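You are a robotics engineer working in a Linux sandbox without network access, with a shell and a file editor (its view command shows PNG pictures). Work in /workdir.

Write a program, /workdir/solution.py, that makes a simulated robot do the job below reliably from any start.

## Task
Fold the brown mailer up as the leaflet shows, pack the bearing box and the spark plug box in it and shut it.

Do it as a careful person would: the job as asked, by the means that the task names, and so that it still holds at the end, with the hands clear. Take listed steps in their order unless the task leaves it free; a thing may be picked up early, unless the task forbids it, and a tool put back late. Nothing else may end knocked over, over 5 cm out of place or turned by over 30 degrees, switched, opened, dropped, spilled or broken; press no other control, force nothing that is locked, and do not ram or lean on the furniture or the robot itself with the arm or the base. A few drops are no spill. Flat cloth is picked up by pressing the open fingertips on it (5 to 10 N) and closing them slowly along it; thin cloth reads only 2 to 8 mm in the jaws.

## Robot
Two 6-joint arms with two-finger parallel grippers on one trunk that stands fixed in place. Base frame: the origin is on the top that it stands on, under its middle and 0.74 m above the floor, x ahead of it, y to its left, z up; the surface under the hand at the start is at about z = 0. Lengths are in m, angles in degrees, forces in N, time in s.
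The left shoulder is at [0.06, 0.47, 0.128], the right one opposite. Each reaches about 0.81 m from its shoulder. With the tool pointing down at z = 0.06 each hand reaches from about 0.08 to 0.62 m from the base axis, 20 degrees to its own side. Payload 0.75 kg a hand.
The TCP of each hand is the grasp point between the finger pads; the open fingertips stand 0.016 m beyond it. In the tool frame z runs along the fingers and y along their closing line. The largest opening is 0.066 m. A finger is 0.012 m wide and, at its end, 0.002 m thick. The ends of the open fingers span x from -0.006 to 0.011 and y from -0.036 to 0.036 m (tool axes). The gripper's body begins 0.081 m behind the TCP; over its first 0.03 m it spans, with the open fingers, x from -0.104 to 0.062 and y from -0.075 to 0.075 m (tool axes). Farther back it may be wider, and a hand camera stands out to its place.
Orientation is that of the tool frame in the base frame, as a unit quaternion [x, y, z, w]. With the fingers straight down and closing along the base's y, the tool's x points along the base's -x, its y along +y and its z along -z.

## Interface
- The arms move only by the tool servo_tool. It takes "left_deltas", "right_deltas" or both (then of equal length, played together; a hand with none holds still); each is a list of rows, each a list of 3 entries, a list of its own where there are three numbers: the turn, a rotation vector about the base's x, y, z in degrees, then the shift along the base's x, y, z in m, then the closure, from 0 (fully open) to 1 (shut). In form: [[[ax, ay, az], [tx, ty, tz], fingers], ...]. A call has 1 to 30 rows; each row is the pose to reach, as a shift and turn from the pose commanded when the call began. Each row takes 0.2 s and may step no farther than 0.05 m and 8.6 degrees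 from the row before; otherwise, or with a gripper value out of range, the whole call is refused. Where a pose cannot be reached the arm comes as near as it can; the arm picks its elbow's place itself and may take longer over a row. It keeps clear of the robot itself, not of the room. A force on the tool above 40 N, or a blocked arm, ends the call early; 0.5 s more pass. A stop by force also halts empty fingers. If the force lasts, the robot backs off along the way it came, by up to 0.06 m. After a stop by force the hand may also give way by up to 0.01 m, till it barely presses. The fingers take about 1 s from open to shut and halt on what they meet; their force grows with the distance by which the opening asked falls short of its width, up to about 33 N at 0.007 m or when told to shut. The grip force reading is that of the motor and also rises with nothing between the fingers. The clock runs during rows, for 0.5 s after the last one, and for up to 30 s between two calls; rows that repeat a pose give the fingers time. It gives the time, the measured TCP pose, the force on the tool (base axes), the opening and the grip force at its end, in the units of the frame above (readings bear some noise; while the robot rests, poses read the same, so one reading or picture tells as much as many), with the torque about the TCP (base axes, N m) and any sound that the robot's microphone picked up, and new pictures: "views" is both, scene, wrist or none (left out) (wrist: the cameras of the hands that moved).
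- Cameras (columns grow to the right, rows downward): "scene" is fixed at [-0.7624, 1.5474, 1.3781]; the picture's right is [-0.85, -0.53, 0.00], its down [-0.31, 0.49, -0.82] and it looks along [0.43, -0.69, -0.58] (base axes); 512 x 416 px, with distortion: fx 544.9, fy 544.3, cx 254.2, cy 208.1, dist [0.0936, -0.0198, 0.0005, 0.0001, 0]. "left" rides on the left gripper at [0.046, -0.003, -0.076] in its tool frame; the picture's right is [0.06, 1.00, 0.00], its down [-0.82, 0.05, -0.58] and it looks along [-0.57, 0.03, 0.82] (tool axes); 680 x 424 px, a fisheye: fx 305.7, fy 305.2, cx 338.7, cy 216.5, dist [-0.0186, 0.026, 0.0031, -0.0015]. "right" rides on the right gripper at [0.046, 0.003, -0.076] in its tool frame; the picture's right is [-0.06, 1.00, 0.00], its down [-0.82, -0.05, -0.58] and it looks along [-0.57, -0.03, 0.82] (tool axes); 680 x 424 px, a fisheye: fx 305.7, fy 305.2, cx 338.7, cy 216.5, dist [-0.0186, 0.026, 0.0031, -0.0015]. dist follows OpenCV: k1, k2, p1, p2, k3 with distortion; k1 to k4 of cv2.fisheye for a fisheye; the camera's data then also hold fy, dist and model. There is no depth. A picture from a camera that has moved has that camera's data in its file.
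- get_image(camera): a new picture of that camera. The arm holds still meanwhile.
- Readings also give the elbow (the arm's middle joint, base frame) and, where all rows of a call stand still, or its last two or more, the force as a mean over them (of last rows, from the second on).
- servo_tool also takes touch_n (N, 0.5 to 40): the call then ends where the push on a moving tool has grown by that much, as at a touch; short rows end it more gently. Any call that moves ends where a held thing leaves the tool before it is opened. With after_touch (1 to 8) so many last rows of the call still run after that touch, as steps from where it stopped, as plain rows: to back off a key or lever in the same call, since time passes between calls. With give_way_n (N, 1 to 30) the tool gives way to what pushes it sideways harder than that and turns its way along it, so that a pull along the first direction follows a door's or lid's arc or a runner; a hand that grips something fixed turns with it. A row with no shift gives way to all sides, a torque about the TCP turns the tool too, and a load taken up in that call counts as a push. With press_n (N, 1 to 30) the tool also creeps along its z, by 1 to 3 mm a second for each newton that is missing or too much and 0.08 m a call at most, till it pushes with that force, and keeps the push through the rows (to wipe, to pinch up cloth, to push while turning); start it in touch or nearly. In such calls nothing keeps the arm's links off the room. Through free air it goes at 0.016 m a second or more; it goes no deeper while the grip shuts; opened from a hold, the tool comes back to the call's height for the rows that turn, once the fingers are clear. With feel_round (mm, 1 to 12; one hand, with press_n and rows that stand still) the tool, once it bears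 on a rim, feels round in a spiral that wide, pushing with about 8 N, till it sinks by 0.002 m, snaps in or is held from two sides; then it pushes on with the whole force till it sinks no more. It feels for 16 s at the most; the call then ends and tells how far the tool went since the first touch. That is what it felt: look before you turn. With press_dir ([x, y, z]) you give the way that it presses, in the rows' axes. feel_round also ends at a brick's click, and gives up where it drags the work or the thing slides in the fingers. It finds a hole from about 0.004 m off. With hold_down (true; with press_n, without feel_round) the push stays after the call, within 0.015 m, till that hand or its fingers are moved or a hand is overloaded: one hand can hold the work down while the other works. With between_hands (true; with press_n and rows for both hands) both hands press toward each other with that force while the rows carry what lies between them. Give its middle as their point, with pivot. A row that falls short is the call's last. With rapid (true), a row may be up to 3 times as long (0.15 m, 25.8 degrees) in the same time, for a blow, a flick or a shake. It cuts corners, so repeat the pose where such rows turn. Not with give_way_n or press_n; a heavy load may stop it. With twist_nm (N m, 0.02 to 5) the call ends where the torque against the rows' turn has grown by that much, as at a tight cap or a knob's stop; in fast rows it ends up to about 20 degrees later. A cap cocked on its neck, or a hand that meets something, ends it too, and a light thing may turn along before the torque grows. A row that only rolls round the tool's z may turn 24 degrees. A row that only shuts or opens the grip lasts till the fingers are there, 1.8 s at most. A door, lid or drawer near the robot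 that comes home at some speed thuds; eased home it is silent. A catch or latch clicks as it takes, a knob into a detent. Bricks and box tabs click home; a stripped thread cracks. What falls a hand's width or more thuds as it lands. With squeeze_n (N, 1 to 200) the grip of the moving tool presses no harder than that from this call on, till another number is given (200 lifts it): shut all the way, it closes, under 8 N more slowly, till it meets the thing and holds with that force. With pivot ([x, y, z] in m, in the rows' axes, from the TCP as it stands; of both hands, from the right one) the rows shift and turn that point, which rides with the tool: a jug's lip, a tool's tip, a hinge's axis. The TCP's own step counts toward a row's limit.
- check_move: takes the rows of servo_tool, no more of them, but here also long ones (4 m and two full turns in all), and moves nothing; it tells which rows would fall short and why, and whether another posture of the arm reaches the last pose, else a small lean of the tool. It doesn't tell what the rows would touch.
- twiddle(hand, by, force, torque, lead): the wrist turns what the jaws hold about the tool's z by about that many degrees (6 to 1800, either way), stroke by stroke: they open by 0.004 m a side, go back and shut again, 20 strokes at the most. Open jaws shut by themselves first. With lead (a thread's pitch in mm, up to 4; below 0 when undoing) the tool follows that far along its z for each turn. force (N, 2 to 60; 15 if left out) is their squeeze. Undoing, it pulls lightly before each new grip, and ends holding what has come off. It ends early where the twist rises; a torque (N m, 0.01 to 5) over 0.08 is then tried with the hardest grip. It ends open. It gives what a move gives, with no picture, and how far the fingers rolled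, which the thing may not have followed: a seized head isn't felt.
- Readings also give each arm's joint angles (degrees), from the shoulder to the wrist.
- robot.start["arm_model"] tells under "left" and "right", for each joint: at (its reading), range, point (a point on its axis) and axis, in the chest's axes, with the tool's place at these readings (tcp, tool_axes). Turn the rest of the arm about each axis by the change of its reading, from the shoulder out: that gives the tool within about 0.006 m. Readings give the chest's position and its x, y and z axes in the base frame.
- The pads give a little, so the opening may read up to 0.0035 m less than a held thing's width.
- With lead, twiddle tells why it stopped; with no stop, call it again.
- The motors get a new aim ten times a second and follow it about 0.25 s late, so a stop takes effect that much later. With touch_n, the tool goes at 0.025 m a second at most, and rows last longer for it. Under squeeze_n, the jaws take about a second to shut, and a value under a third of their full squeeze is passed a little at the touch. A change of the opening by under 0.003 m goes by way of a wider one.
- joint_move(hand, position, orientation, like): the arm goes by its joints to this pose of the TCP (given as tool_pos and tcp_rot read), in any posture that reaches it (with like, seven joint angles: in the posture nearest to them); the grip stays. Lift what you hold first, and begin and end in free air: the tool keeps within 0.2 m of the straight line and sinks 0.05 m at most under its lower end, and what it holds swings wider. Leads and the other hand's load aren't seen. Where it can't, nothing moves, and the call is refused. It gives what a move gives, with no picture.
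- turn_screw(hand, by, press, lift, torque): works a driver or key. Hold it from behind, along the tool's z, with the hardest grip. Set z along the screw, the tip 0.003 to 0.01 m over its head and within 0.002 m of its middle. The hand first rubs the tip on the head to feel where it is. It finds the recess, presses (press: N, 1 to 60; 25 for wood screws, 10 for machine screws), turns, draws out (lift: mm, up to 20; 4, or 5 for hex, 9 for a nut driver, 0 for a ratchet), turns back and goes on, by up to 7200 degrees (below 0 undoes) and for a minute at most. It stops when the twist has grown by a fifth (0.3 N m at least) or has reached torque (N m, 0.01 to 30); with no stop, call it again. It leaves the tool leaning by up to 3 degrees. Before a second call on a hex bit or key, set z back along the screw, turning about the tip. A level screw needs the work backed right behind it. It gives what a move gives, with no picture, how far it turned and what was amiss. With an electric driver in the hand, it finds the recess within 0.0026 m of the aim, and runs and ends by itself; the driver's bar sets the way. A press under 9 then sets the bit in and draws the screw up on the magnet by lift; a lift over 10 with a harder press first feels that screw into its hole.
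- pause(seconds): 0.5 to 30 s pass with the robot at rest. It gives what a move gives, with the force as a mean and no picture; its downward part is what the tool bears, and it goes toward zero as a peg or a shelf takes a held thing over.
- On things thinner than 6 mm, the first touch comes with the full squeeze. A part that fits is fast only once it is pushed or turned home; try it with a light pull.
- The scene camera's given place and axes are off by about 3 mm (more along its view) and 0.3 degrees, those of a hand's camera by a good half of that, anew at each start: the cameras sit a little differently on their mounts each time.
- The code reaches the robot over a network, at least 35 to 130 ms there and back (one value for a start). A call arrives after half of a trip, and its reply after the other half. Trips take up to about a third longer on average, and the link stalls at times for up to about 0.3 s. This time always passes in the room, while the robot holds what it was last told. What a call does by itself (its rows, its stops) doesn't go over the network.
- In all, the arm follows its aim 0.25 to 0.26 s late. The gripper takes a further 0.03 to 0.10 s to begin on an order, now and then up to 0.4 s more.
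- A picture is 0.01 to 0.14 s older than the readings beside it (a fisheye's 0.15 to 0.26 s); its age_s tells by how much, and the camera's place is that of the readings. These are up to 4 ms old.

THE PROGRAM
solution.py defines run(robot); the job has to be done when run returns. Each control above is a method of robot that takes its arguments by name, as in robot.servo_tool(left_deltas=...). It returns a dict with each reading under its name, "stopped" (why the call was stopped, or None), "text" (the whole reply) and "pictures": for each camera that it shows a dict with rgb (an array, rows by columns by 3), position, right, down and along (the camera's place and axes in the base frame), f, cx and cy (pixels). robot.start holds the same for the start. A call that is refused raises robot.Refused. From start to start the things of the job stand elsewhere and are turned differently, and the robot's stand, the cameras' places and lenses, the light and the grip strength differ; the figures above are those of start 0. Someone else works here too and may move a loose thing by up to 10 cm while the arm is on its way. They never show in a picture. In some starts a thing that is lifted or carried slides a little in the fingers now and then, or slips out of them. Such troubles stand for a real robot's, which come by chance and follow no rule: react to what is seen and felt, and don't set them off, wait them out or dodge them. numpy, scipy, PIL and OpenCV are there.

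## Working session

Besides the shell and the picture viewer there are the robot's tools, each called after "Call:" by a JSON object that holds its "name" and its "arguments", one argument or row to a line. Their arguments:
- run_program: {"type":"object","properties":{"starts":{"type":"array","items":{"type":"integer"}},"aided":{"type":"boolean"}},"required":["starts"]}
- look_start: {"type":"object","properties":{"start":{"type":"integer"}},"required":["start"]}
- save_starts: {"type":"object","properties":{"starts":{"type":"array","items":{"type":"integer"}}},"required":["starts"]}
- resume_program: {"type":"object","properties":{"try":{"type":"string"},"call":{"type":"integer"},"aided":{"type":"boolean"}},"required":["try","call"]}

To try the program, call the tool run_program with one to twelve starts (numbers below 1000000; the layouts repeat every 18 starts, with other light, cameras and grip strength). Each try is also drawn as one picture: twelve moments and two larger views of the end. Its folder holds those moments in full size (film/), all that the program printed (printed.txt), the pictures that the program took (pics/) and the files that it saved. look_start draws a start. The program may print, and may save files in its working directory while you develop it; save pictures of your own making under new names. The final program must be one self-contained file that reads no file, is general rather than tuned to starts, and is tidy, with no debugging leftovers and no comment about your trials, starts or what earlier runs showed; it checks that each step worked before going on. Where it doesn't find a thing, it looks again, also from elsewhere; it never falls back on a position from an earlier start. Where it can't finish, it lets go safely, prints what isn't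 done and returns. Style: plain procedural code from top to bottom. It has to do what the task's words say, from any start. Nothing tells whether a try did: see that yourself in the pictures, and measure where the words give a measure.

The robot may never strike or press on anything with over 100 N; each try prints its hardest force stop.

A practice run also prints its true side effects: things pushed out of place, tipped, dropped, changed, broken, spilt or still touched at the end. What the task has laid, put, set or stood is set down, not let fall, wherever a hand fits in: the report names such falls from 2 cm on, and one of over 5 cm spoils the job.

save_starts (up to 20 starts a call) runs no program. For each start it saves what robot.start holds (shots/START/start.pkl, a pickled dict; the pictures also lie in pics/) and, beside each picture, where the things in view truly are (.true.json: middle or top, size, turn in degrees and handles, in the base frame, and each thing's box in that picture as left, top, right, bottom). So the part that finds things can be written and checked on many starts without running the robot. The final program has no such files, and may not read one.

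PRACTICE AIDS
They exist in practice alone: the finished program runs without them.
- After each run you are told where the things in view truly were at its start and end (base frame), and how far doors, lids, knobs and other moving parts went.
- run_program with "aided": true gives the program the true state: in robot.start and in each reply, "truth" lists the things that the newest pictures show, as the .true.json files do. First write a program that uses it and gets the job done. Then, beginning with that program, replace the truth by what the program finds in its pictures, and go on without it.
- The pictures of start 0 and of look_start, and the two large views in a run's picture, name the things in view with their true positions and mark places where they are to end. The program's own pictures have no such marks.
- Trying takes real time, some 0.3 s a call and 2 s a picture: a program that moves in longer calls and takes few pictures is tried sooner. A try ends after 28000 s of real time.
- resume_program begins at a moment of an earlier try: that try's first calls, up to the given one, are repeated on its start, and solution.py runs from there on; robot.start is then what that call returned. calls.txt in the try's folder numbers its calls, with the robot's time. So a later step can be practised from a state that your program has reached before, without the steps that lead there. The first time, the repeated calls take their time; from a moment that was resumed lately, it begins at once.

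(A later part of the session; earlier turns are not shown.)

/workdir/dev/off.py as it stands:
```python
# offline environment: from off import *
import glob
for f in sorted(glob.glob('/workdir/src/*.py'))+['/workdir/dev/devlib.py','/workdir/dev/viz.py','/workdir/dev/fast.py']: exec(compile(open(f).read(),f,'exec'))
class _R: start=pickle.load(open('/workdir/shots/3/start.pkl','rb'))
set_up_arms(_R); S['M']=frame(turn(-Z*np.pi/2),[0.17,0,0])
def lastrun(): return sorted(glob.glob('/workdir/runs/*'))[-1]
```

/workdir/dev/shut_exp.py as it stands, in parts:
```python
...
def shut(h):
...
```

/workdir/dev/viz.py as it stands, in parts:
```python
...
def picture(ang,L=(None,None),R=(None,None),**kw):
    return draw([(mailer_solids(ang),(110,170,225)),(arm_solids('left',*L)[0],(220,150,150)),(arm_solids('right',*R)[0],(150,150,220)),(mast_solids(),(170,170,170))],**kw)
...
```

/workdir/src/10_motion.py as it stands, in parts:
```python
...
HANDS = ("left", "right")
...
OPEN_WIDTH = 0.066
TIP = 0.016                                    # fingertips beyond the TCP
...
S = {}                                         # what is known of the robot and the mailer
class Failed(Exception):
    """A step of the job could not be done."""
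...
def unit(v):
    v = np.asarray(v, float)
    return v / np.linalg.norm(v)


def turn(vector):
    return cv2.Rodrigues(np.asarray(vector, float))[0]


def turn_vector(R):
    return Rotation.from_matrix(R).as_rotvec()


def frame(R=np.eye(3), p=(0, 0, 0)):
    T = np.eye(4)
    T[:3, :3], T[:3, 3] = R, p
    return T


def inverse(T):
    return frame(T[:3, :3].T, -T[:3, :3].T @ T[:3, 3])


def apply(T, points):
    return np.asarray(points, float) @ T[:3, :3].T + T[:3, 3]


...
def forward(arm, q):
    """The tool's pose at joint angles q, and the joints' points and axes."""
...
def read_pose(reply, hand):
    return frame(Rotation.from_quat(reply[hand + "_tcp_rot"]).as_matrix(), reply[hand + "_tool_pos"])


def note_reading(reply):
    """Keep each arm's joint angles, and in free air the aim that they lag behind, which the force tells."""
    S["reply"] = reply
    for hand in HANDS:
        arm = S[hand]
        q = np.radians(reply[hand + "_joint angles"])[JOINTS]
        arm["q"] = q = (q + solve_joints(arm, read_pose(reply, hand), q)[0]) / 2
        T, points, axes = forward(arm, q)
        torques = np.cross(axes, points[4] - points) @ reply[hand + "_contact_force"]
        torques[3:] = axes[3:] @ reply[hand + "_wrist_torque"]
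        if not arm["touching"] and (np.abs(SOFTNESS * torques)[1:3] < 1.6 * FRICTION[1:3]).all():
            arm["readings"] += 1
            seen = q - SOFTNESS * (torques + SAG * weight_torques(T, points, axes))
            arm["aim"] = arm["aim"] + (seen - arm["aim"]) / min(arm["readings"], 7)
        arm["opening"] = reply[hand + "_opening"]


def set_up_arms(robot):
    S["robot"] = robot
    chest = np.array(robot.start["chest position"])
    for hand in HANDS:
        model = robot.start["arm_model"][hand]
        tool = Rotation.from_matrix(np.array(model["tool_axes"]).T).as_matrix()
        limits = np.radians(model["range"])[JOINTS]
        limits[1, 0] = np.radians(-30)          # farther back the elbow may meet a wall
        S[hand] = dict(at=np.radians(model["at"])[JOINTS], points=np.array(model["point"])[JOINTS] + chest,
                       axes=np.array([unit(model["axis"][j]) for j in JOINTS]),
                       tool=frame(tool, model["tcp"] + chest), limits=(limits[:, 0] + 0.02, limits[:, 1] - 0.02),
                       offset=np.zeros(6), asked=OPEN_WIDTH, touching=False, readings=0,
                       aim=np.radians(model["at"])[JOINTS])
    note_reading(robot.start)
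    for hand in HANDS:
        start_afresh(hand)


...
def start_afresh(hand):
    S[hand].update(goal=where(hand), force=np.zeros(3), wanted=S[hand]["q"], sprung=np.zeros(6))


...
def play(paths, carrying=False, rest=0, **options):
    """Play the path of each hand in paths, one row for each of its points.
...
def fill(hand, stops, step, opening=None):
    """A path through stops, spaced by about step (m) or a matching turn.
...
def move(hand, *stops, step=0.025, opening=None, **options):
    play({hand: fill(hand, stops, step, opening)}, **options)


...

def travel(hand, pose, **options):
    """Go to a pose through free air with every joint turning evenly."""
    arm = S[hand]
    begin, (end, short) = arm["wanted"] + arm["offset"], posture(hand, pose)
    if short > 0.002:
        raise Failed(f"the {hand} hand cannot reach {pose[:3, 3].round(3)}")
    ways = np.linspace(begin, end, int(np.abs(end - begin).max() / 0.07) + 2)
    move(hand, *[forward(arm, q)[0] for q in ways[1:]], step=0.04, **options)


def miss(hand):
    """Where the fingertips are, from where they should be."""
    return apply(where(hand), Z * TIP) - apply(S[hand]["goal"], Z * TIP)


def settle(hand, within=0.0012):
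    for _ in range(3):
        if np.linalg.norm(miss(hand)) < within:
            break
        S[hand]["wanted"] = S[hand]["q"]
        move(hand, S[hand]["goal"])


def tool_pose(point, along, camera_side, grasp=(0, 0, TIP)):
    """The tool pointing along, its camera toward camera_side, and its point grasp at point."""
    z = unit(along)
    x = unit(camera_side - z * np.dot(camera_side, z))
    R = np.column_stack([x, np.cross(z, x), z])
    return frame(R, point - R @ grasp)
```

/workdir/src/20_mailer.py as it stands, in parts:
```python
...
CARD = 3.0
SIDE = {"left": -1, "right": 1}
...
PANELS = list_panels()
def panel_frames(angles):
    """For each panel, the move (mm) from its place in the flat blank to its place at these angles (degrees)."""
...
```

```bash
cd /workdir; mkdir -p old; cp src/*.py dev/devlib.py dev/dry.py old/; 
python3 - <<'EOF'
s=open('src/10_motion.py').read()
s=s.replace('''    S["reply"] = reply
    for hand in HANDS:
        arm = S[hand]
        q =''','''    S["clicks"] = S.get("clicks", 0) + str(reply.get("heard")).count("click")
    S["reply"] = reply
    for hand in HANDS:
        arm = S[hand]
        q =''')
s=s.replace('''def travel(hand, pose, **options):
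    """Go to a pose through free air with every joint turning evenly."""
''','''def route(hand, pose, opening=None):
    """A path to a pose through free air, on which every joint turns evenly."""
''')
s=s.replace('''    move(hand, *[forward(arm, q)[0] for q in ways[1:]], step=0.04, **options)
''','''    return fill(hand, [forward(arm, q)[0] for q in ways[1:]], 0.04, opening)


def travel(hand, pose, opening=None, **options):
    play({hand: route(hand, pose, opening)}, **options)


def wait(seconds):
    note_reading(S["robot"].pause(seconds=seconds))
''')
s=s.replace('''def settle(hand, within=0.0012):
    for _ in range(3):
        if np.linalg.norm(miss(hand)) < within:
            break
        S[hand]["wanted"] = S[hand]["q"]
        move(hand, S[hand]["goal"])''','''def settle(hand, **options):
    for _ in range(2):
        if np.linalg.norm(miss(hand)) < 0.0015:
            break
        S[hand]["wanted"] = S[hand]["q"]
        move(hand, S[hand]["goal"], **options)''')
s=s.replace('''        S[hand] = dict(at=''','''        picture = robot.start["pictures"][hand]
        S[hand] = dict(mount=inverse(read_pose(robot.start, hand)) @ camera_pose(picture),
                       at=''')
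s=s.replace('''def note_reading(reply):''','''def camera_pose(picture):
    axes = np.column_stack([picture["right"], picture["down"], picture["along"]])
    return frame(Rotation.from_matrix(axes).as_matrix(), picture["position"])


def note_reading(reply):''')
open('src/10_motion.py','w').write(s)
EOF
cat > src/40_hands.py <<'EOF'


# ---------------------------------------------------------------- poses about the mailer (mm, degrees, its frame)

def other(hand):
    return HANDS[hand == "left"]


def pointing(hand, out, back, camera):
    """A tool pointing down whose body leans to the hand's own side and to the back.
    Its camera stands at a bearing from that side toward the back."""
    s, bearing = SIDE[hand], np.radians(camera)
    along = [-s * np.tan(np.radians(out)), -np.tan(np.radians(back)), -1]
    return tool_pose(np.zeros(3), along, np.array([s * np.cos(bearing), np.sin(bearing), 0]))[:3, :3]


def facing(out, lean, camera, pitch=0):
    """A tool pointing down whose fingers close along out. It leans toward out and pitches away from its camera."""
    across = np.cross(Z, out)
    R = tool_pose(np.zeros(3), -out * np.tan(np.radians(lean)) - Z, across * np.sign(across @ camera))[:3, :3]
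    return R @ turn(Y * np.radians(pitch))


def tip_at(point, R, toward=-Z, opening=0.0, base=None):
    """The pose whose fingertips reach just to this point in the direction toward."""
    half = np.array([5.75, opening * 500 + 2, 0])
    middle = np.asarray(point, float) - toward * (np.abs(toward @ R) @ half)
    return (S["M"] if base is None else base) @ frame(R, (middle - R @ [2.75, 0, 1000 * TIP]) / 1000)


def finger_at(point, R, side, opening):
    """The pose that has the end of the finger on this side at the point."""
    end = [2.75, np.sign(side @ R[:, 1]) * (opening * 500 + 1), 1000 * TIP]
    return S["M"] @ frame(R, (np.asarray(point, float) - R @ end) / 1000)


def backed(pose, by):
    return pose @ frame(p=-Z * by / 1000)


def raised(pose, by):
    return frame(p=Z * by / 1000) @ pose


def pushing(pose, force):
    """A stop at which the fingertips exert this force (N)."""
    return pose, S["M"][:3, :3] @ force


def flap_frame(flap, changes):
    """Where a flap lies when these angles differ from those last seen."""
    return panel_frames({**S["angles"], **changes})[flap]


def side_angles(hand, outer, top, inner):
    return {hand + " outer wall": outer, hand + " wall top": top, hand + " inner wall": inner}


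def push_stop(flap, spot, changes, R, force, off=0):
    """The stop at which the shut fingertips push on a spot of a flap's outer face, or stand off it."""
    T = flap_frame(flap, changes)
    return pushing(tip_at(apply(T, [*spot, -off]), R, T[:3, 2]), T[:3, 2] * force)


def finger_stop(flap, spot, changes, R, side, opening, force, off=0):
    """The stop at which one of the open fingers pushes on a spot of a flap's outer face, or stands off it."""
    T = flap_frame(flap, changes)
    return (*pushing(finger_at(apply(T, [*spot, -off]), R, side, opening), T[:3, 2] * force), opening)


def hook_stop(flap, edge, out, changes, R, force, depth=18):
    """The stop at which a finger reaches so deep under a flap's edge: on its pad, or with its end on the face."""
    T = flap_frame(flap, changes)
    way = R[:, 2] if R[:, 2] @ T[:3, 2] < 0 else T[:3, :3] @ -out
    return pushing(finger_at(apply(T, [*edge, 0]) + way * depth, R, out, 0.03), T[:3, 2] * force)


def wall_stop(hand, v, z, pitch, force=0, lean=0, opening=0.0095, u=94.8):
    """The stop at which the fingers straddle a side wall, the outer one at u, and press downward."""
    s = SIDE[hand]
    return pushing(finger_at((s * u, v, z), facing(s * X, lean, Y, pitch), s * X, opening), -Z * force)


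def flap_grasp(hand, flap, spot, changes, slant):
    """The pose that has a flap of the lid between the fingers, which point toward the lid's crease and inward."""
    s, slant, T = SIDE[hand], np.radians(slant), flap_frame(flap, changes)
    R = T[:3, :3] @ tool_pose(np.zeros(3), [-s * np.sin(slant), -np.cos(slant), 0], s * X)[:3, :3]
    return S["M"] @ frame(R, (apply(T, [*spot, CARD / 2]) - R @ [2.75, 0, 1000 * TIP]) / 1000)


# ---------------------------------------------------------------- holding the mailer and letting go

def hold_down(hand, point, R, force=18, opening=0.0):
    pose = tip_at(point, R, opening=opening)
    travel(hand, backed(pose, 100), opening)
    move(hand, backed(pose, 10), step=0.015)
    settle(hand)
    move(hand, pose, pushing(pose, -Z * force), step=0.003)


def let_go(hand, by=100):
    pose = S[hand]["goal"]
    play({hand: fill(hand, [pose, raised(pose, 8)], 0.004)})
    move(hand, backed(raised(pose, 8), by), step=0.02)


def hold_wall(hand):
    """Pinch this hand's finished side wall and press it on the bench."""
    pose = wall_stop(hand, -25, 44, 16)[0]
    travel(hand, raised(pose, 76), 0.04)
    move(hand, pose, step=0.012)
    settle(hand)
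    move(hand, pose, opening=0.0, rest=4)
    move(hand, pushing(pose, -Z * 10), step=0.003)


def release_wall(hand):
    pose = S[hand]["goal"]
    move(hand, pose)
    move(hand, pose, opening=0.035, rest=4)
    move(hand, raised(pose, 75), step=0.015)


def step_away(hand, way, by):
    move(hand, frame(p=S["M"][:3, :3] @ unit(way) * by / 1000) @ S[hand]["goal"], step=0.008)


def withdraw():
    """Slacken both hands, part their fingers and draw them back out of the work."""
    for hand in HANDS:
        start_afresh(hand)
    for hand in HANDS:
        for way in (backed, raised):
            pose = S[hand]["goal"]
            try:
                move(hand, pose, opening=max(S[hand]["opening"], 0.025), rest=3)
                move(hand, way(pose, 110 if pose[2, 3] < 0.16 else 50 * (pose[2, 3] < 0.22)), step=0.012)
                break
            except Failed as trouble:
                print("drawing back:", trouble)
EOF
cat > src/50_job.py <<'EOF'


# ---------------------------------------------------------------- moving the blank

MIDDLE = np.array([0, 0.04, 0])
SIDE_SPOTS = [((-190, 0), (190, 0))]
DRAG_SPOTS = SIDE_SPOTS + [((s * u, v), (-s * 118, -85)) for s in (-1, 1) for u, v in ((118, 85), (108, 180), (40, 258))]
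DRAG_SPOTS += [((s * 40, 258), (s * 45, -92)) for s in (-1, 1)]


def facing_away(x, y):
    """The mailer at this place with its lid away from the robot."""
    return frame(turn(-Z * np.pi / 2), (x, y, 0))


def off_by(goal):
    return (np.linalg.norm(apply(goal, MIDDLE) - apply(S["M"], MIDDLE)),
            turn_vector(goal[:3, :3] @ S["M"][:3, :3].T)[2])


def may_press(hand, point):
    return -SIDE[hand] * point[1] > 0.08 and -0.02 < point[0] < 0.33 and np.hypot(*point[:2]) > 0.14


def slide_blank(goal, pairs):
    """One stroke toward goal, with a fingertip of each hand pressed on one of a pair of spots."""
    distance, angle = off_by(goal)
    steps = [(t, 0) for t in np.linspace(0, 1, int(distance / 0.008) + 2)]
    steps += [(1, t) for t in np.linspace(0, 1, int(abs(angle) / 0.04) + 2)]
    begin, end = apply(S["M"], MIDDLE), apply(goal, MIDDLE)
    way = []
    for shift, swing in steps:
        R = turn(Z * angle * swing * 1.05) @ S["M"][:3, :3]
        way.append(frame(R, begin + (end - begin) * shift * 1.05 - R @ MIDDLE))
    best = (0, None)
    for pair in pairs:
        spots = sorted((np.array([*spot, 0]) / 1000 for spot in pair), key=lambda spot: -apply(way[0], spot)[1])
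        tracks = {hand: [apply(T, spot) for T in way] for hand, spot in zip(HANDS, spots)}
        fine = [all(may_press(hand, tracks[hand][k]) for hand in HANDS) for k in range(len(way))]
        best = max(best, ((fine + [False]).index(False), tracks), key=lambda option: option[0])
    count, tracks = best
    if count < 2:
        raise Failed("the blank lies where the hands cannot move it")

    def over(hand, k, height):
        return tip_at(Z * height, pointing(hand, 20, 0, -45), base=frame(goal[:3, :3], tracks[hand][k]))

    def go(rows, height, step, force=0):
        play({hand: fill(hand, [(over(hand, k, height), -Z * force) for k in rows], step) for hand in HANDS})

    play({hand: route(hand, over(hand, 0, 70), 0.0) for hand in HANDS})
    go([0], 11, 0.012)
    go([0], CARD, 0.003, 6)
    go(range(count), CARD, 0.02, 6)
    go([count - 1], 15, 0.004)
    go([count - 1], 90, 0.02)
    S["M"] = way[count - 1]
    look()


def place(x, y, pairs=SIDE_SPOTS):
    goal = facing_away(x, y)
    for _ in range(9):
        distance, angle = off_by(goal)
        if distance < 0.015 and abs(angle) < np.radians(5):
            return
        slide_blank(goal, pairs)
    raise Failed("the blank does not come to its place")


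# ---------------------------------------------------------------- front and back walls, ears

def lift_edge(hand, flap, edge, out, R, angle, push, lift, follow, joints):
    """Push a finger's pad against a flat flap's cut edge and bend the flap up by friction, till a finger fits under."""
    def at(a, beyond, force):
        T = panel_frames({flap: a})[flap]
        turned = panel_frames({flap: follow * a})[flap][:3, :3] @ R
        return pushing(finger_at(apply(T, [*edge, 0] + out * (beyond + 1)), turned, out, 0.03), T[:3, :3] @ force)

    for tries in range(5):
        if apply(flap_frame(flap, {}), [*edge, 0])[2] > 9:
            return
        if tries == 4:
            raise Failed(f"the {flap} does not lift")
        beside = at(0, 8, -Z * 3)
        travel(hand, raised(beside[0], 70), 0.03)
        move(hand, raised(beside[0], 7), step=0.012)
        settle(hand)
        move(hand, beside, at(0, 0, -Z * 3 - out * 2), at(0, 0, -Z * 2 - out * push), step=0.002)
        move(hand, *[at(a, 0, Z * lift * min(1, a / 16) - out * push) for a in np.linspace(0, angle, 9)],
             step=0.003, rest=8)
        move(hand, at(0.7 * angle, 0, Z * lift / 2 - out * push), at(0.45 * angle, 0, -out * push / 2),
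             at(0.45 * angle, 12, np.zeros(3)), step=0.004)
        move(hand, raised(S[hand]["goal"], 50), step=0.015)
        look({**dict.fromkeys(joints, 0), flap: 0.35 * angle}, [hand], (*np.multiply(edge, 0.7), 0))


def reach_under(hand, edge, out, R, depth, opening):
    """Slide a finger along the bench to under a lifted edge."""
    def at(beyond, height):
        return finger_at([*edge, height] + out * beyond, R, out, opening)

    travel(hand, at(20, 70), opening)
    move(hand, at(20, 10), step=0.012)
    settle(hand)
    move(hand, at(16, 4), at(-depth, 4), step=0.005)


def start_back_wall():
    """Lift the lid by a corner, so that the blank can go farther out without meeting anything."""
    place(0.11, 0.05)
    hold_down("left", (8, 13, CARD), pointing("left", 19, -27, -88), 17)
    edge, out = (98, 216.5), unit([0.33, 0.944, 0])
    lift_edge("right", "lid", edge, out, facing(out, 15, X), 40, 14, 2, 0.5, ["back wall"])
    R, spot = facing(out, 40, X), np.add(edge, -24 * out[:2])

    def at(wall, lid, force):
        return finger_stop("lid", spot, {"back wall": wall, "lid": lid}, R, out, 0.064, force)

    reach_under("right", edge, out, R, 24, 0.064)
    move("right", *[at(wall, 17, 3) for wall in (0, 15, 30, 45, 60, 70)], step=0.006)
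    wait(5)
    move("right", at(50, 13, 1), at(30, 9, 0), step=0.008)
    step_away("right", out - 0.3 * Z, 40)
    move("right", raised(S["right"]["goal"], 60))
    let_go("left")
    look({"back wall": 30, "lid": 14})


def raise_front_wall():
    place(0.21, 0.05)
    hold_down("right", (-26, 21, CARD), pointing("right", 22, 20, 96))
    edge, R = (-65, -119.5), facing(-Y, 38, X)
    lift_edge("left", "front wall", edge, -Y, facing(-Y, 28, X), 48, 16, 5, 0, [])

    def at(wall, force, depth=18):
        return hook_stop("front wall", edge, -Y, {"front wall": wall}, R, force, depth)

    begin = S["angles"]["front wall"]
    if begin < 30:
        reach_under("left", edge, -Y, R, 18, 0.03)
    else:
        travel("left", backed(at(begin - 15, 0)[0], 60), 0.03)
        move("left", at(begin - 15, 0), step=0.01)
    move("left", *[at(wall, 8) for wall in (40, 65, 90, 120, 150) if wall > begin], step=0.005)
    wait(6)
    move("left", at(120, 4), at(90, 0), at(65, 0), step=0.008)
    move("left", backed(S["left"]["goal"], 70))
    let_go("right")
    look({"front wall": 84})


def raise_back_wall():
    place(0.21, 0.05)
    hold_down("right", (150, 0, CARD), pointing("right", 44, 0, 0), opening=0.064)
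    upright, slanted = pointing("left", 20, 28, 86), pointing("left", 12, 32, 86)

    def drag(wall, lid, force, behind=8):
        T = flap_frame("lid", {"back wall": wall, "lid": lid})
        way = upright[:, 2] if upright[:, 2] @ T[:3, 2] < 0 else T[:3, :3] @ unit([0.33, -0.944, 0])
        return pushing(tip_at(apply(T, [-104, 215, 0]) + way * 20 + Y * behind, upright, -Y), -Y * force)

    def on_lid(wall, lid, spot, R, force):
        return push_stop("lid", spot, {"back wall": wall, "lid": lid}, R, force)

    def on_wall(wall, force):
        return push_stop("back wall", (0, 110), {"back wall": wall}, slanted, force)

    wall, lid = S["angles"]["back wall"], S["angles"]["lid"]
    begin = drag(wall, lid, 0, 20)
    travel("left", backed(begin[0], 50), 0.0)
    move("left", begin, step=0.01)
    move("left", drag(wall + 2, lid + 8, 2), drag(max(wall + 4, 55), 26, 2), on_lid(80, 26, (-85, 190), upright, 2),
         on_lid(95, 18, (-50, 140), slanted, 3), on_wall(105, 5), on_wall(125, 5), on_wall(150, 7), step=0.007)
    wait(6)
    move("left", on_wall(130, 4), on_wall(110, 2), on_wall(90, 0), on_wall(70, 0), step=0.008)
    move("left", backed(S["left"]["goal"], 70))
    step_away("left", [-1, 0, 0.4], 170)
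    let_go("right")
    look({"back wall": 86, "lid": 13})


def fold_ear(hand, end):
    place(0.25, 0)
    s, ear, wall = SIDE[hand], f"{hand} {end} ear", end + " wall"
    hold_down(other(hand), (-26 * s, 0, CARD), pointing(other(hand), 12, -17, 88))
    first, last = np.array(((52, 20, 89), (53, -24, 89)) if end == "back" else ((52, -15, 120), (48, 15, 80)))
    begin, spot = S["angles"][ear], (127 * s, 74 if end == "back" else -74)

    def at(angle, force, off=0):
        R = pointing(hand, *first + (last - first) * np.clip((angle + 7) / 160, 0, 1))
        standing = np.interp(angle - begin, (0, 35), (S["angles"][wall], 85))
        return push_stop(ear, spot, {ear: angle, wall: standing}, R, force, off)

    travel(hand, backed(at(begin, 0, 14)[0], 70), 0.0)
    move(hand, at(begin, 0, 14), step=0.012)
    move(hand, *[at(angle, 3) for angle in np.linspace(begin + 7, 151, 11)], step=0.006)
    wait(5)
    move(hand, at(130, 1.5), at(110, 0), at(90, 0), at(72, 0), step=0.008)
    move(hand, backed(S[hand]["goal"], 80))
    let_go(other(hand))
    look({ear: 87, wall: 73})


def erect_wall(end):
    """Folding the ears presses a wall outward: stand it up again."""
    wall, inward = end + " wall", -Y if end == "back" else Y
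    hold_down("left", (-10, -5, CARD), pointing("left", 20, -8, 100))
    R = pointing("right", 50, 40, 100) if end == "back" else pointing("right", 12, -32, -80)
    begin = min(S["angles"][wall], 75) - 20
    poses = [push_stop(wall, (75, 97 if end == "back" else -100), {wall: a}, R, 0)[0] for a in np.linspace(begin, 93, 4)]
    travel("right", backed(poses[0], 70), 0.0)
    move("right", poses[0], step=0.012)
    move("right", *poses[1:-1], pushing(poses[-1], inward * 2), step=0.005, rest=5)
    move("right", *poses[::-1], step=0.008)
    move("right", backed(poses[0], 70))
    let_go("left")
    look({wall: 85})


# ---------------------------------------------------------------- side walls

def raise_side(hand):
    s, flap = SIDE[hand], hand + " inner wall"
    edge, R = (224.5 * s, 0), facing(s * X, 38, -Y, 5)
    lift_edge(hand, flap, edge, s * X, facing(s * X, 22, -Y, 10), 50, 15, 4, 0, [hand + " outer wall"])

    def at(outer, rest, force):
        return hook_stop(flap, edge, s * X, side_angles(hand, outer, 0.2 * rest, 0.8 * rest), R, force)

    reach_under(hand, edge, s * X, R, 18, 0.03)
    move(hand, at(2, 30, 2), at(10, 40, 3), at(30, 52, 3), at(50, 58, 3), at(70, 62, 3), step=0.006)
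    wait(4)
    move(hand, at(55, 52, 1), at(40, 42, 0), at(25, 32, 0), step=0.008)
    move(hand, backed(S[hand]["goal"], 50), raised(backed(S[hand]["goal"], 80), 30), step=0.015)


def roll_side(hand):
    """With the inner of the open fingers, stand the side up and roll it over the ears."""
    s, flap = SIDE[hand], hand + " inner wall"

    def at(u, z, lean, pitch, force):
        return pushing(finger_at((s * u, -15, z), facing(s * X, lean, Y, pitch), -s * X, 0.04), -s * X * force)

    def on(top, inner, depth, force):
        return finger_stop(flap, (s * (163.2 + depth), -15), side_angles(hand, 90, top, inner),
                           facing(s * X, 15, Y, 12), -s * X, 0.04, force, 1)

    travel(hand, at(200, 120, 0, 0, 0)[0], 0.04)
    move(hand, at(200, 80, 0, 0, 0), at(150, 82, 5, 5, 2), at(105, 85, 12, 10, 3), step=0.008)
    for stop in (on(10, 30, 17, 6), on(20, 35, 17, 12), on(40, 35, 17, 13), on(65, 35, 17, 13), on(92, 35, 17, 13)):
        move(hand, stop, step=0.003)
    wait(3)
    move(hand, on(88, 42, 30, 7), on(88, 50, 38, 6), step=0.003)


def pinch_side(hand):
    """Shut the fingers low on the doubled wall, which draws its inner half upright."""
    def at(z, lean, opening):
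        return (*wall_stop(hand, -15, z, 8, 3, lean, opening, 96), opening)

    move(hand, at(22, 8, 0.04), at(14, 0, 0.034), step=0.003)
    for lean, opening in ((-3, 0.026), (-4, 0.02), (-4, 0.015), (-2, 0.011)):
        move(hand, at(14, lean, opening), step=0.003, rest=2)
    move(hand, wall_stop(hand, -15, 14, 8), opening=0.022, rest=3)


def press_tabs_home(hand):
    """Pinch the doubled wall and push it down till both tabs have clicked into their slots."""
    high, low = wall_stop(hand, -15, 30, 8)[0], wall_stop(hand, -15, 26, 8)[0]
    for opening in (0.008, 0.008, 0.007, 0.006):
        move(hand, high, step=0.005)
        move(hand, high, opening=opening, rest=4)
        move(hand, pushing(high, -Z * 10), pushing(low, -Z * 18), step=0.001, rest=3)
        move(hand, low, step=0.002)
        move(hand, low, opening=0.022, rest=4)
        if S["clicks"] >= 2:
            break
    move(hand, raised(high, 90), step=0.012)


def fold_side(hand):
    s, holder = SIDE[hand], other(hand)
    if S["locked"][holder]:
        hold_wall(holder)
    else:
        place(0.25, 0)
        hold_down(holder, (-10 * s, -5, CARD), pointing(holder, 20, -8, 100))
    if S["angles"][hand + " outer wall"] < 25:
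        raise_side(hand)
    S["clicks"] = 0
    roll_side(hand)
    if not S["locked"][holder]:
        let_go(holder, 60)
        step_away(holder, [-s, -0.25, 0.1], 110)
    pinch_side(hand)
    press_tabs_home(hand)
    if S["locked"][holder]:
        release_wall(holder)
    look({**side_angles(hand, 90, 82, 97), hand + " front ear": 90, hand + " back ear": 90})
    S["locked"][hand] = S["clicks"] >= 2 and S["angles"][hand + " outer wall"] > 80


# ---------------------------------------------------------------- the two boxes

def box_grasp(T, pitch=12):
    """The grasp of a box that lies at T, with the camera toward the box's x."""
    return tip_at(Z * 4, facing(Y, 0, X, pitch), base=T)


def pick_up(name):
    """Grasp a box where it is seen from close by, and give the hand that has it."""
    size = BOXES[name]
    for _ in range(4):
        T = S[name]
        hand = HANDS[int(T[1, 3] < 0)]
        inside = np.abs(apply(inverse(S["M"]), T[:3, 3])[:2] / (0.09, 0.06)).max() < 1
        camera = S["M"][:3, 1] if inside else S[hand]["points"][0] - T[:3, 3]
        turns = np.radians(np.arange(0, 360, 90 if size[0] == size[1] else 180))
        pose = box_grasp(max((T @ frame(turn(Z * a)) for a in turns), key=lambda T: T[:3, 0] @ camera))
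        travel(hand, backed(pose, 100), OPEN_WIDTH, views="wrist")
        look_at_box(name, hand)
        if np.linalg.norm(S[name][:3, 3] - T[:3, 3]) < 0.002 and abs(S[name][:3, 0] @ T[:3, 1]) < 0.05:
            break
    move(hand, backed(pose, 28), step=0.015, opening=min(size[1] + 0.02, OPEN_WIDTH))
    settle(hand)
    move(hand, pose, step=0.006)
    if miss(hand)[2] > 0.008:
        raise Failed(f"the fingers came down on the {name}")
    move(hand, pose, opening=size[1] - 0.008, rest=5)
    if abs(S[hand]["opening"] - size[1] + 0.001) > 0.004:
        raise Failed(f"the {name} is not between the fingers")
    return hand


def carry(name, goal_for, height):
    """Pick a box up, carry it at this height (mm) and set it down where goal_for puts it for the hand that has it."""
    hand = pick_up(name)
    begin, goal = S[hand]["goal"], goal_for(hand)
    end = box_grasp(goal)
    move(hand, backed(begin, height), step=0.012, carrying=True)
    move(hand, backed(end, height), step=0.02, carrying=True)
    move(hand, backed(end, 10), step=0.01, carrying=True)
    move(hand, end, (end, -Z * 3), step=0.003, carrying=True)
    move(hand, end, opening=BOXES[name][1] + 0.01, rest=4)
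    move(hand, backed(end, 100), step=0.012)
    S[name] = goal
    move(hand, S[hand]["goal"], opening=OPEN_WIDTH, rest=3, views="wrist")
    look_at_box(name, hand)


def corners(name):
    return apply(S[name], np.array([(x, y, 0) for x in (-0.5, 0.5) for y in (-0.5, 0.5)]) * BOXES[name])


def out_of_the_way(name):
    x, y, _ = corners(name).T
    return (np.abs(y) > np.interp(x, (0, 0.08), (0.24, 0.295))).all()


def put_aside(name):
    carry(name, lambda hand: frame(turn(Z * np.pi), (0.21, -0.345 * SIDE[hand], 0)), 14)
    move_to_views()


def packed(name):
    u, v, _ = 1000 * apply(inverse(S["M"]), corners(name)).T
    return np.abs(u).max() < 76 and v.min() > -47 and v.max() < 60


def pack(name):
    def slot(hand):
        there = [apply(inverse(S["M"]), S[box][:3, 3])[0] for box in BOXES if box != name and packed(box)]
        u = (-np.sign(there[0]) if there else SIDE[hand]) * (0.048 - BOXES[name][1] / 2)
        return S["M"] @ frame(turn(Z * np.pi / 2), (u, 0.004, CARD / 1000))

    carry(name, slot, 90)
    look()


# ---------------------------------------------------------------- the lid

def bend_wing(hand):
    """Turn a wing between loosely shut fingers, which spares the lid's own crease."""
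    wing, angles = hand + " lid wing", S["angles"]
    hold_wall(other(hand))

    def at(angle):
        lid = np.interp(angle - angles[wing], (0, 30), (angles["lid"], 84 - angles["back wall"]))
        return flap_grasp(hand, wing, (112 * SIDE[hand], 183), {"lid": lid, wing: angle}, 30)

    begin = at(angles[wing])
    travel(hand, backed(begin, 70), 0.04)
    move(hand, begin, step=0.012)
    settle(hand)
    move(hand, begin, opening=0.004, rest=4)
    move(hand, *[at(angle) for angle in np.linspace(angles[wing], 115, 8)], step=0.01)
    wait(3)
    move(hand, at(95), at(80), at(65), step=0.01, opening=0.012)
    move(hand, at(65), opening=0.03, rest=2)
    move(hand, backed(at(65), 70), step=0.015)
    release_wall(other(hand))
    look({wing: 63, "lid": 10}, spot=(0, 30, 90))


def flatten_wing(hand):
    """Push a half-bent wing on and pinch it against the lid, so that it stays square."""
    s, wing, R = SIDE[hand], hand + " lid wing", pointing(hand, 55, 5, 0)
    hold_wall(other(hand))

    def at(angle, force=3, off=3):
        return finger_stop(wing, (120 * s, 175), {wing: angle}, R, -Y, 0.064, force, off)

    def pinch(opening):
        return finger_stop("lid", (46 * s, 172), {}, R, Y, opening, 0, 1)

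    begin = S["angles"][wing]
    travel(hand, backed(at(begin, 0, 18)[0], 70), 0.064)
    move(hand, at(begin, 0, 18), step=0.012)
    move(hand, *[at(angle) for angle in np.linspace(begin, 125, 5)], step=0.006)
    move(hand, pinch(0.045), pinch(0.016), step=0.003, rest=4)
    wait(5)
    move(hand, pinch(0.064), step=0.005, rest=3)
    move(hand, backed(S[hand]["goal"], 90), step=0.012)
    release_wall(other(hand))
    look({wing: 95, "lid": 12}, spot=(0, 30, 90))


def hold_rim():
    hold_down("right", (91, -8, 66), pointing("right", 45, 0, 0), opening=0.06)


def bend_tuck():
    angles = S["angles"]
    hold_rim()

    def at(angle):
        lid = np.interp(angle - angles["tuck flap"], (0, 60), (angles["lid"], 87 - angles["back wall"]))
        return flap_grasp("left", "tuck flap", (-20, 247), {"lid": lid, "tuck flap": angle}, 15)

    begin = at(angles["tuck flap"])
    travel("left", backed(begin, 70), 0.04)
    move("left", begin, step=0.012)
    settle("left")
    move("left", begin, opening=0.004, rest=4)
    move("left", *[at(angle) for angle in np.linspace(angles["tuck flap"], 100, 8)], step=0.01)
    wait(5)
    move("left", at(85), at(70), at(55), step=0.01, opening=0.012)
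    move("left", at(55), opening=0.03, rest=2)
    move("left", backed(at(55), 60), step=0.015)
    let_go("right")
    look({"tuck flap": 47, "lid": 11}, spot=(0, 30, 110))


def shut_lid():
    """One finger keeps the tuck flap bent and leads it behind the front wall; the other then presses the lid down."""
    hold_rim()

    def leaning(front):
        return turn(X * np.radians(max(front, -25))) @ pointing("left", 25, 0, 0)

    def on_tuck(lid, tuck, force=3.3, depth=38, slant=45, off=2):
        return finger_stop("tuck flap", (20, 229.2 + depth), {"back wall": 84, "lid": lid, "tuck flap": tuck},
                           leaning(lid - 96 + slant), -Y, 0.056, force, off)

    def on_lid(lid, front, force):
        return finger_stop("lid", (20, 184), {"back wall": 84, "lid": lid}, leaning(front), Y, 0.062, force, 2)

    lid, tuck = S["angles"]["lid"] + S["angles"]["back wall"] - 84, S["angles"]["tuck flap"]
    begin = on_tuck(lid, tuck, 0, 44, 55, 18)
    travel("left", raised(begin[0], 40), 0.056)
    move("left", begin, step=0.012)
    settle("left")
    move("left", on_tuck(lid + 3, tuck + 15, 2, 44, 52), on_tuck(lid + 11, max(80, tuck + 20), 3.3, 42, 48), step=0.004)
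    for angle in np.linspace(min(lid + 15, 70), 76, 5):
        move("left", on_tuck(angle, 100), step=0.005)
    move("left", on_lid(80, 15, 4), on_lid(88, 5, 6), on_lid(96, 0, 8), on_lid(97, 0, 12), step=0.004)
    wait(3)
    move("left", on_lid(96, 0, 0), step=0.005)
    move("left", backed(S["left"]["goal"], 90), step=0.012)
    let_go("right")
    look({"lid": 97, "tuck flap": 82})


# ---------------------------------------------------------------- the job

def carry_out(what, done, step, *arguments):
    """Do a step till it is seen to be done."""
    for _ in range(4):
        if done():
            return
        try:
            step(*arguments)
        except Failed as trouble:
            print(f"{what}: {trouble}")
            withdraw()
            look_at_all()
    if not done():
        raise Failed(what)


def bend(flap, least, step, *arguments):
    carry_out(f"fold the {flap}", lambda: S["angles"][flap] >= least, step, *arguments)


def do_job():
    calibrate()
    find_boxes()
    for name in BOXES:
        carry_out(f"move the {name} aside", lambda: out_of_the_way(name), put_aside, name)
    carry_out("turn the blank round", lambda: abs(off_by(facing_away(0.11, 0.05))[1]) < 0.25 and off_by(facing_away(0.13, 0.02))[0] < 0.07,
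              place, 0.13, 0, DRAG_SPOTS)
    bend("back wall", 20, start_back_wall)
    bend("front wall", 72, raise_front_wall)
    bend("back wall", 72, raise_back_wall)
    for hand in ("right", "left"):
        for end in ("back", "front"):
            bend(f"{hand} {end} ear", 72, fold_ear, hand, end)
    for end in ("front", "back"):
        bend(end + " wall", 80, erect_wall, end)
    for hand in ("right", "left"):
        carry_out(f"lock the {hand} side", lambda: S["locked"][hand], fold_side, hand)
    for name in BOXES:
        carry_out(f"pack the {name}", lambda: packed(name), pack, name)
    for hand in ("right", "left"):
        bend(hand + " lid wing", 45, bend_wing, hand)
        bend(hand + " lid wing", 84, flatten_wing, hand)
    bend("tuck flap", 38, bend_tuck)
    bend("lid", 88, shut_lid)


def run(robot):
    set_up_arms(robot)
    S.update(angles=dict.fromkeys(list(PANELS)[1:], 0.0), locked=dict.fromkeys(HANDS, False))
    try:
        do_job()
        print("The mailer is folded, packed and shut.")
    except Failed as trouble:
        withdraw()
        print("Not done, with all that follows it:", trouble)
EOF
```

```text
(no output)
```

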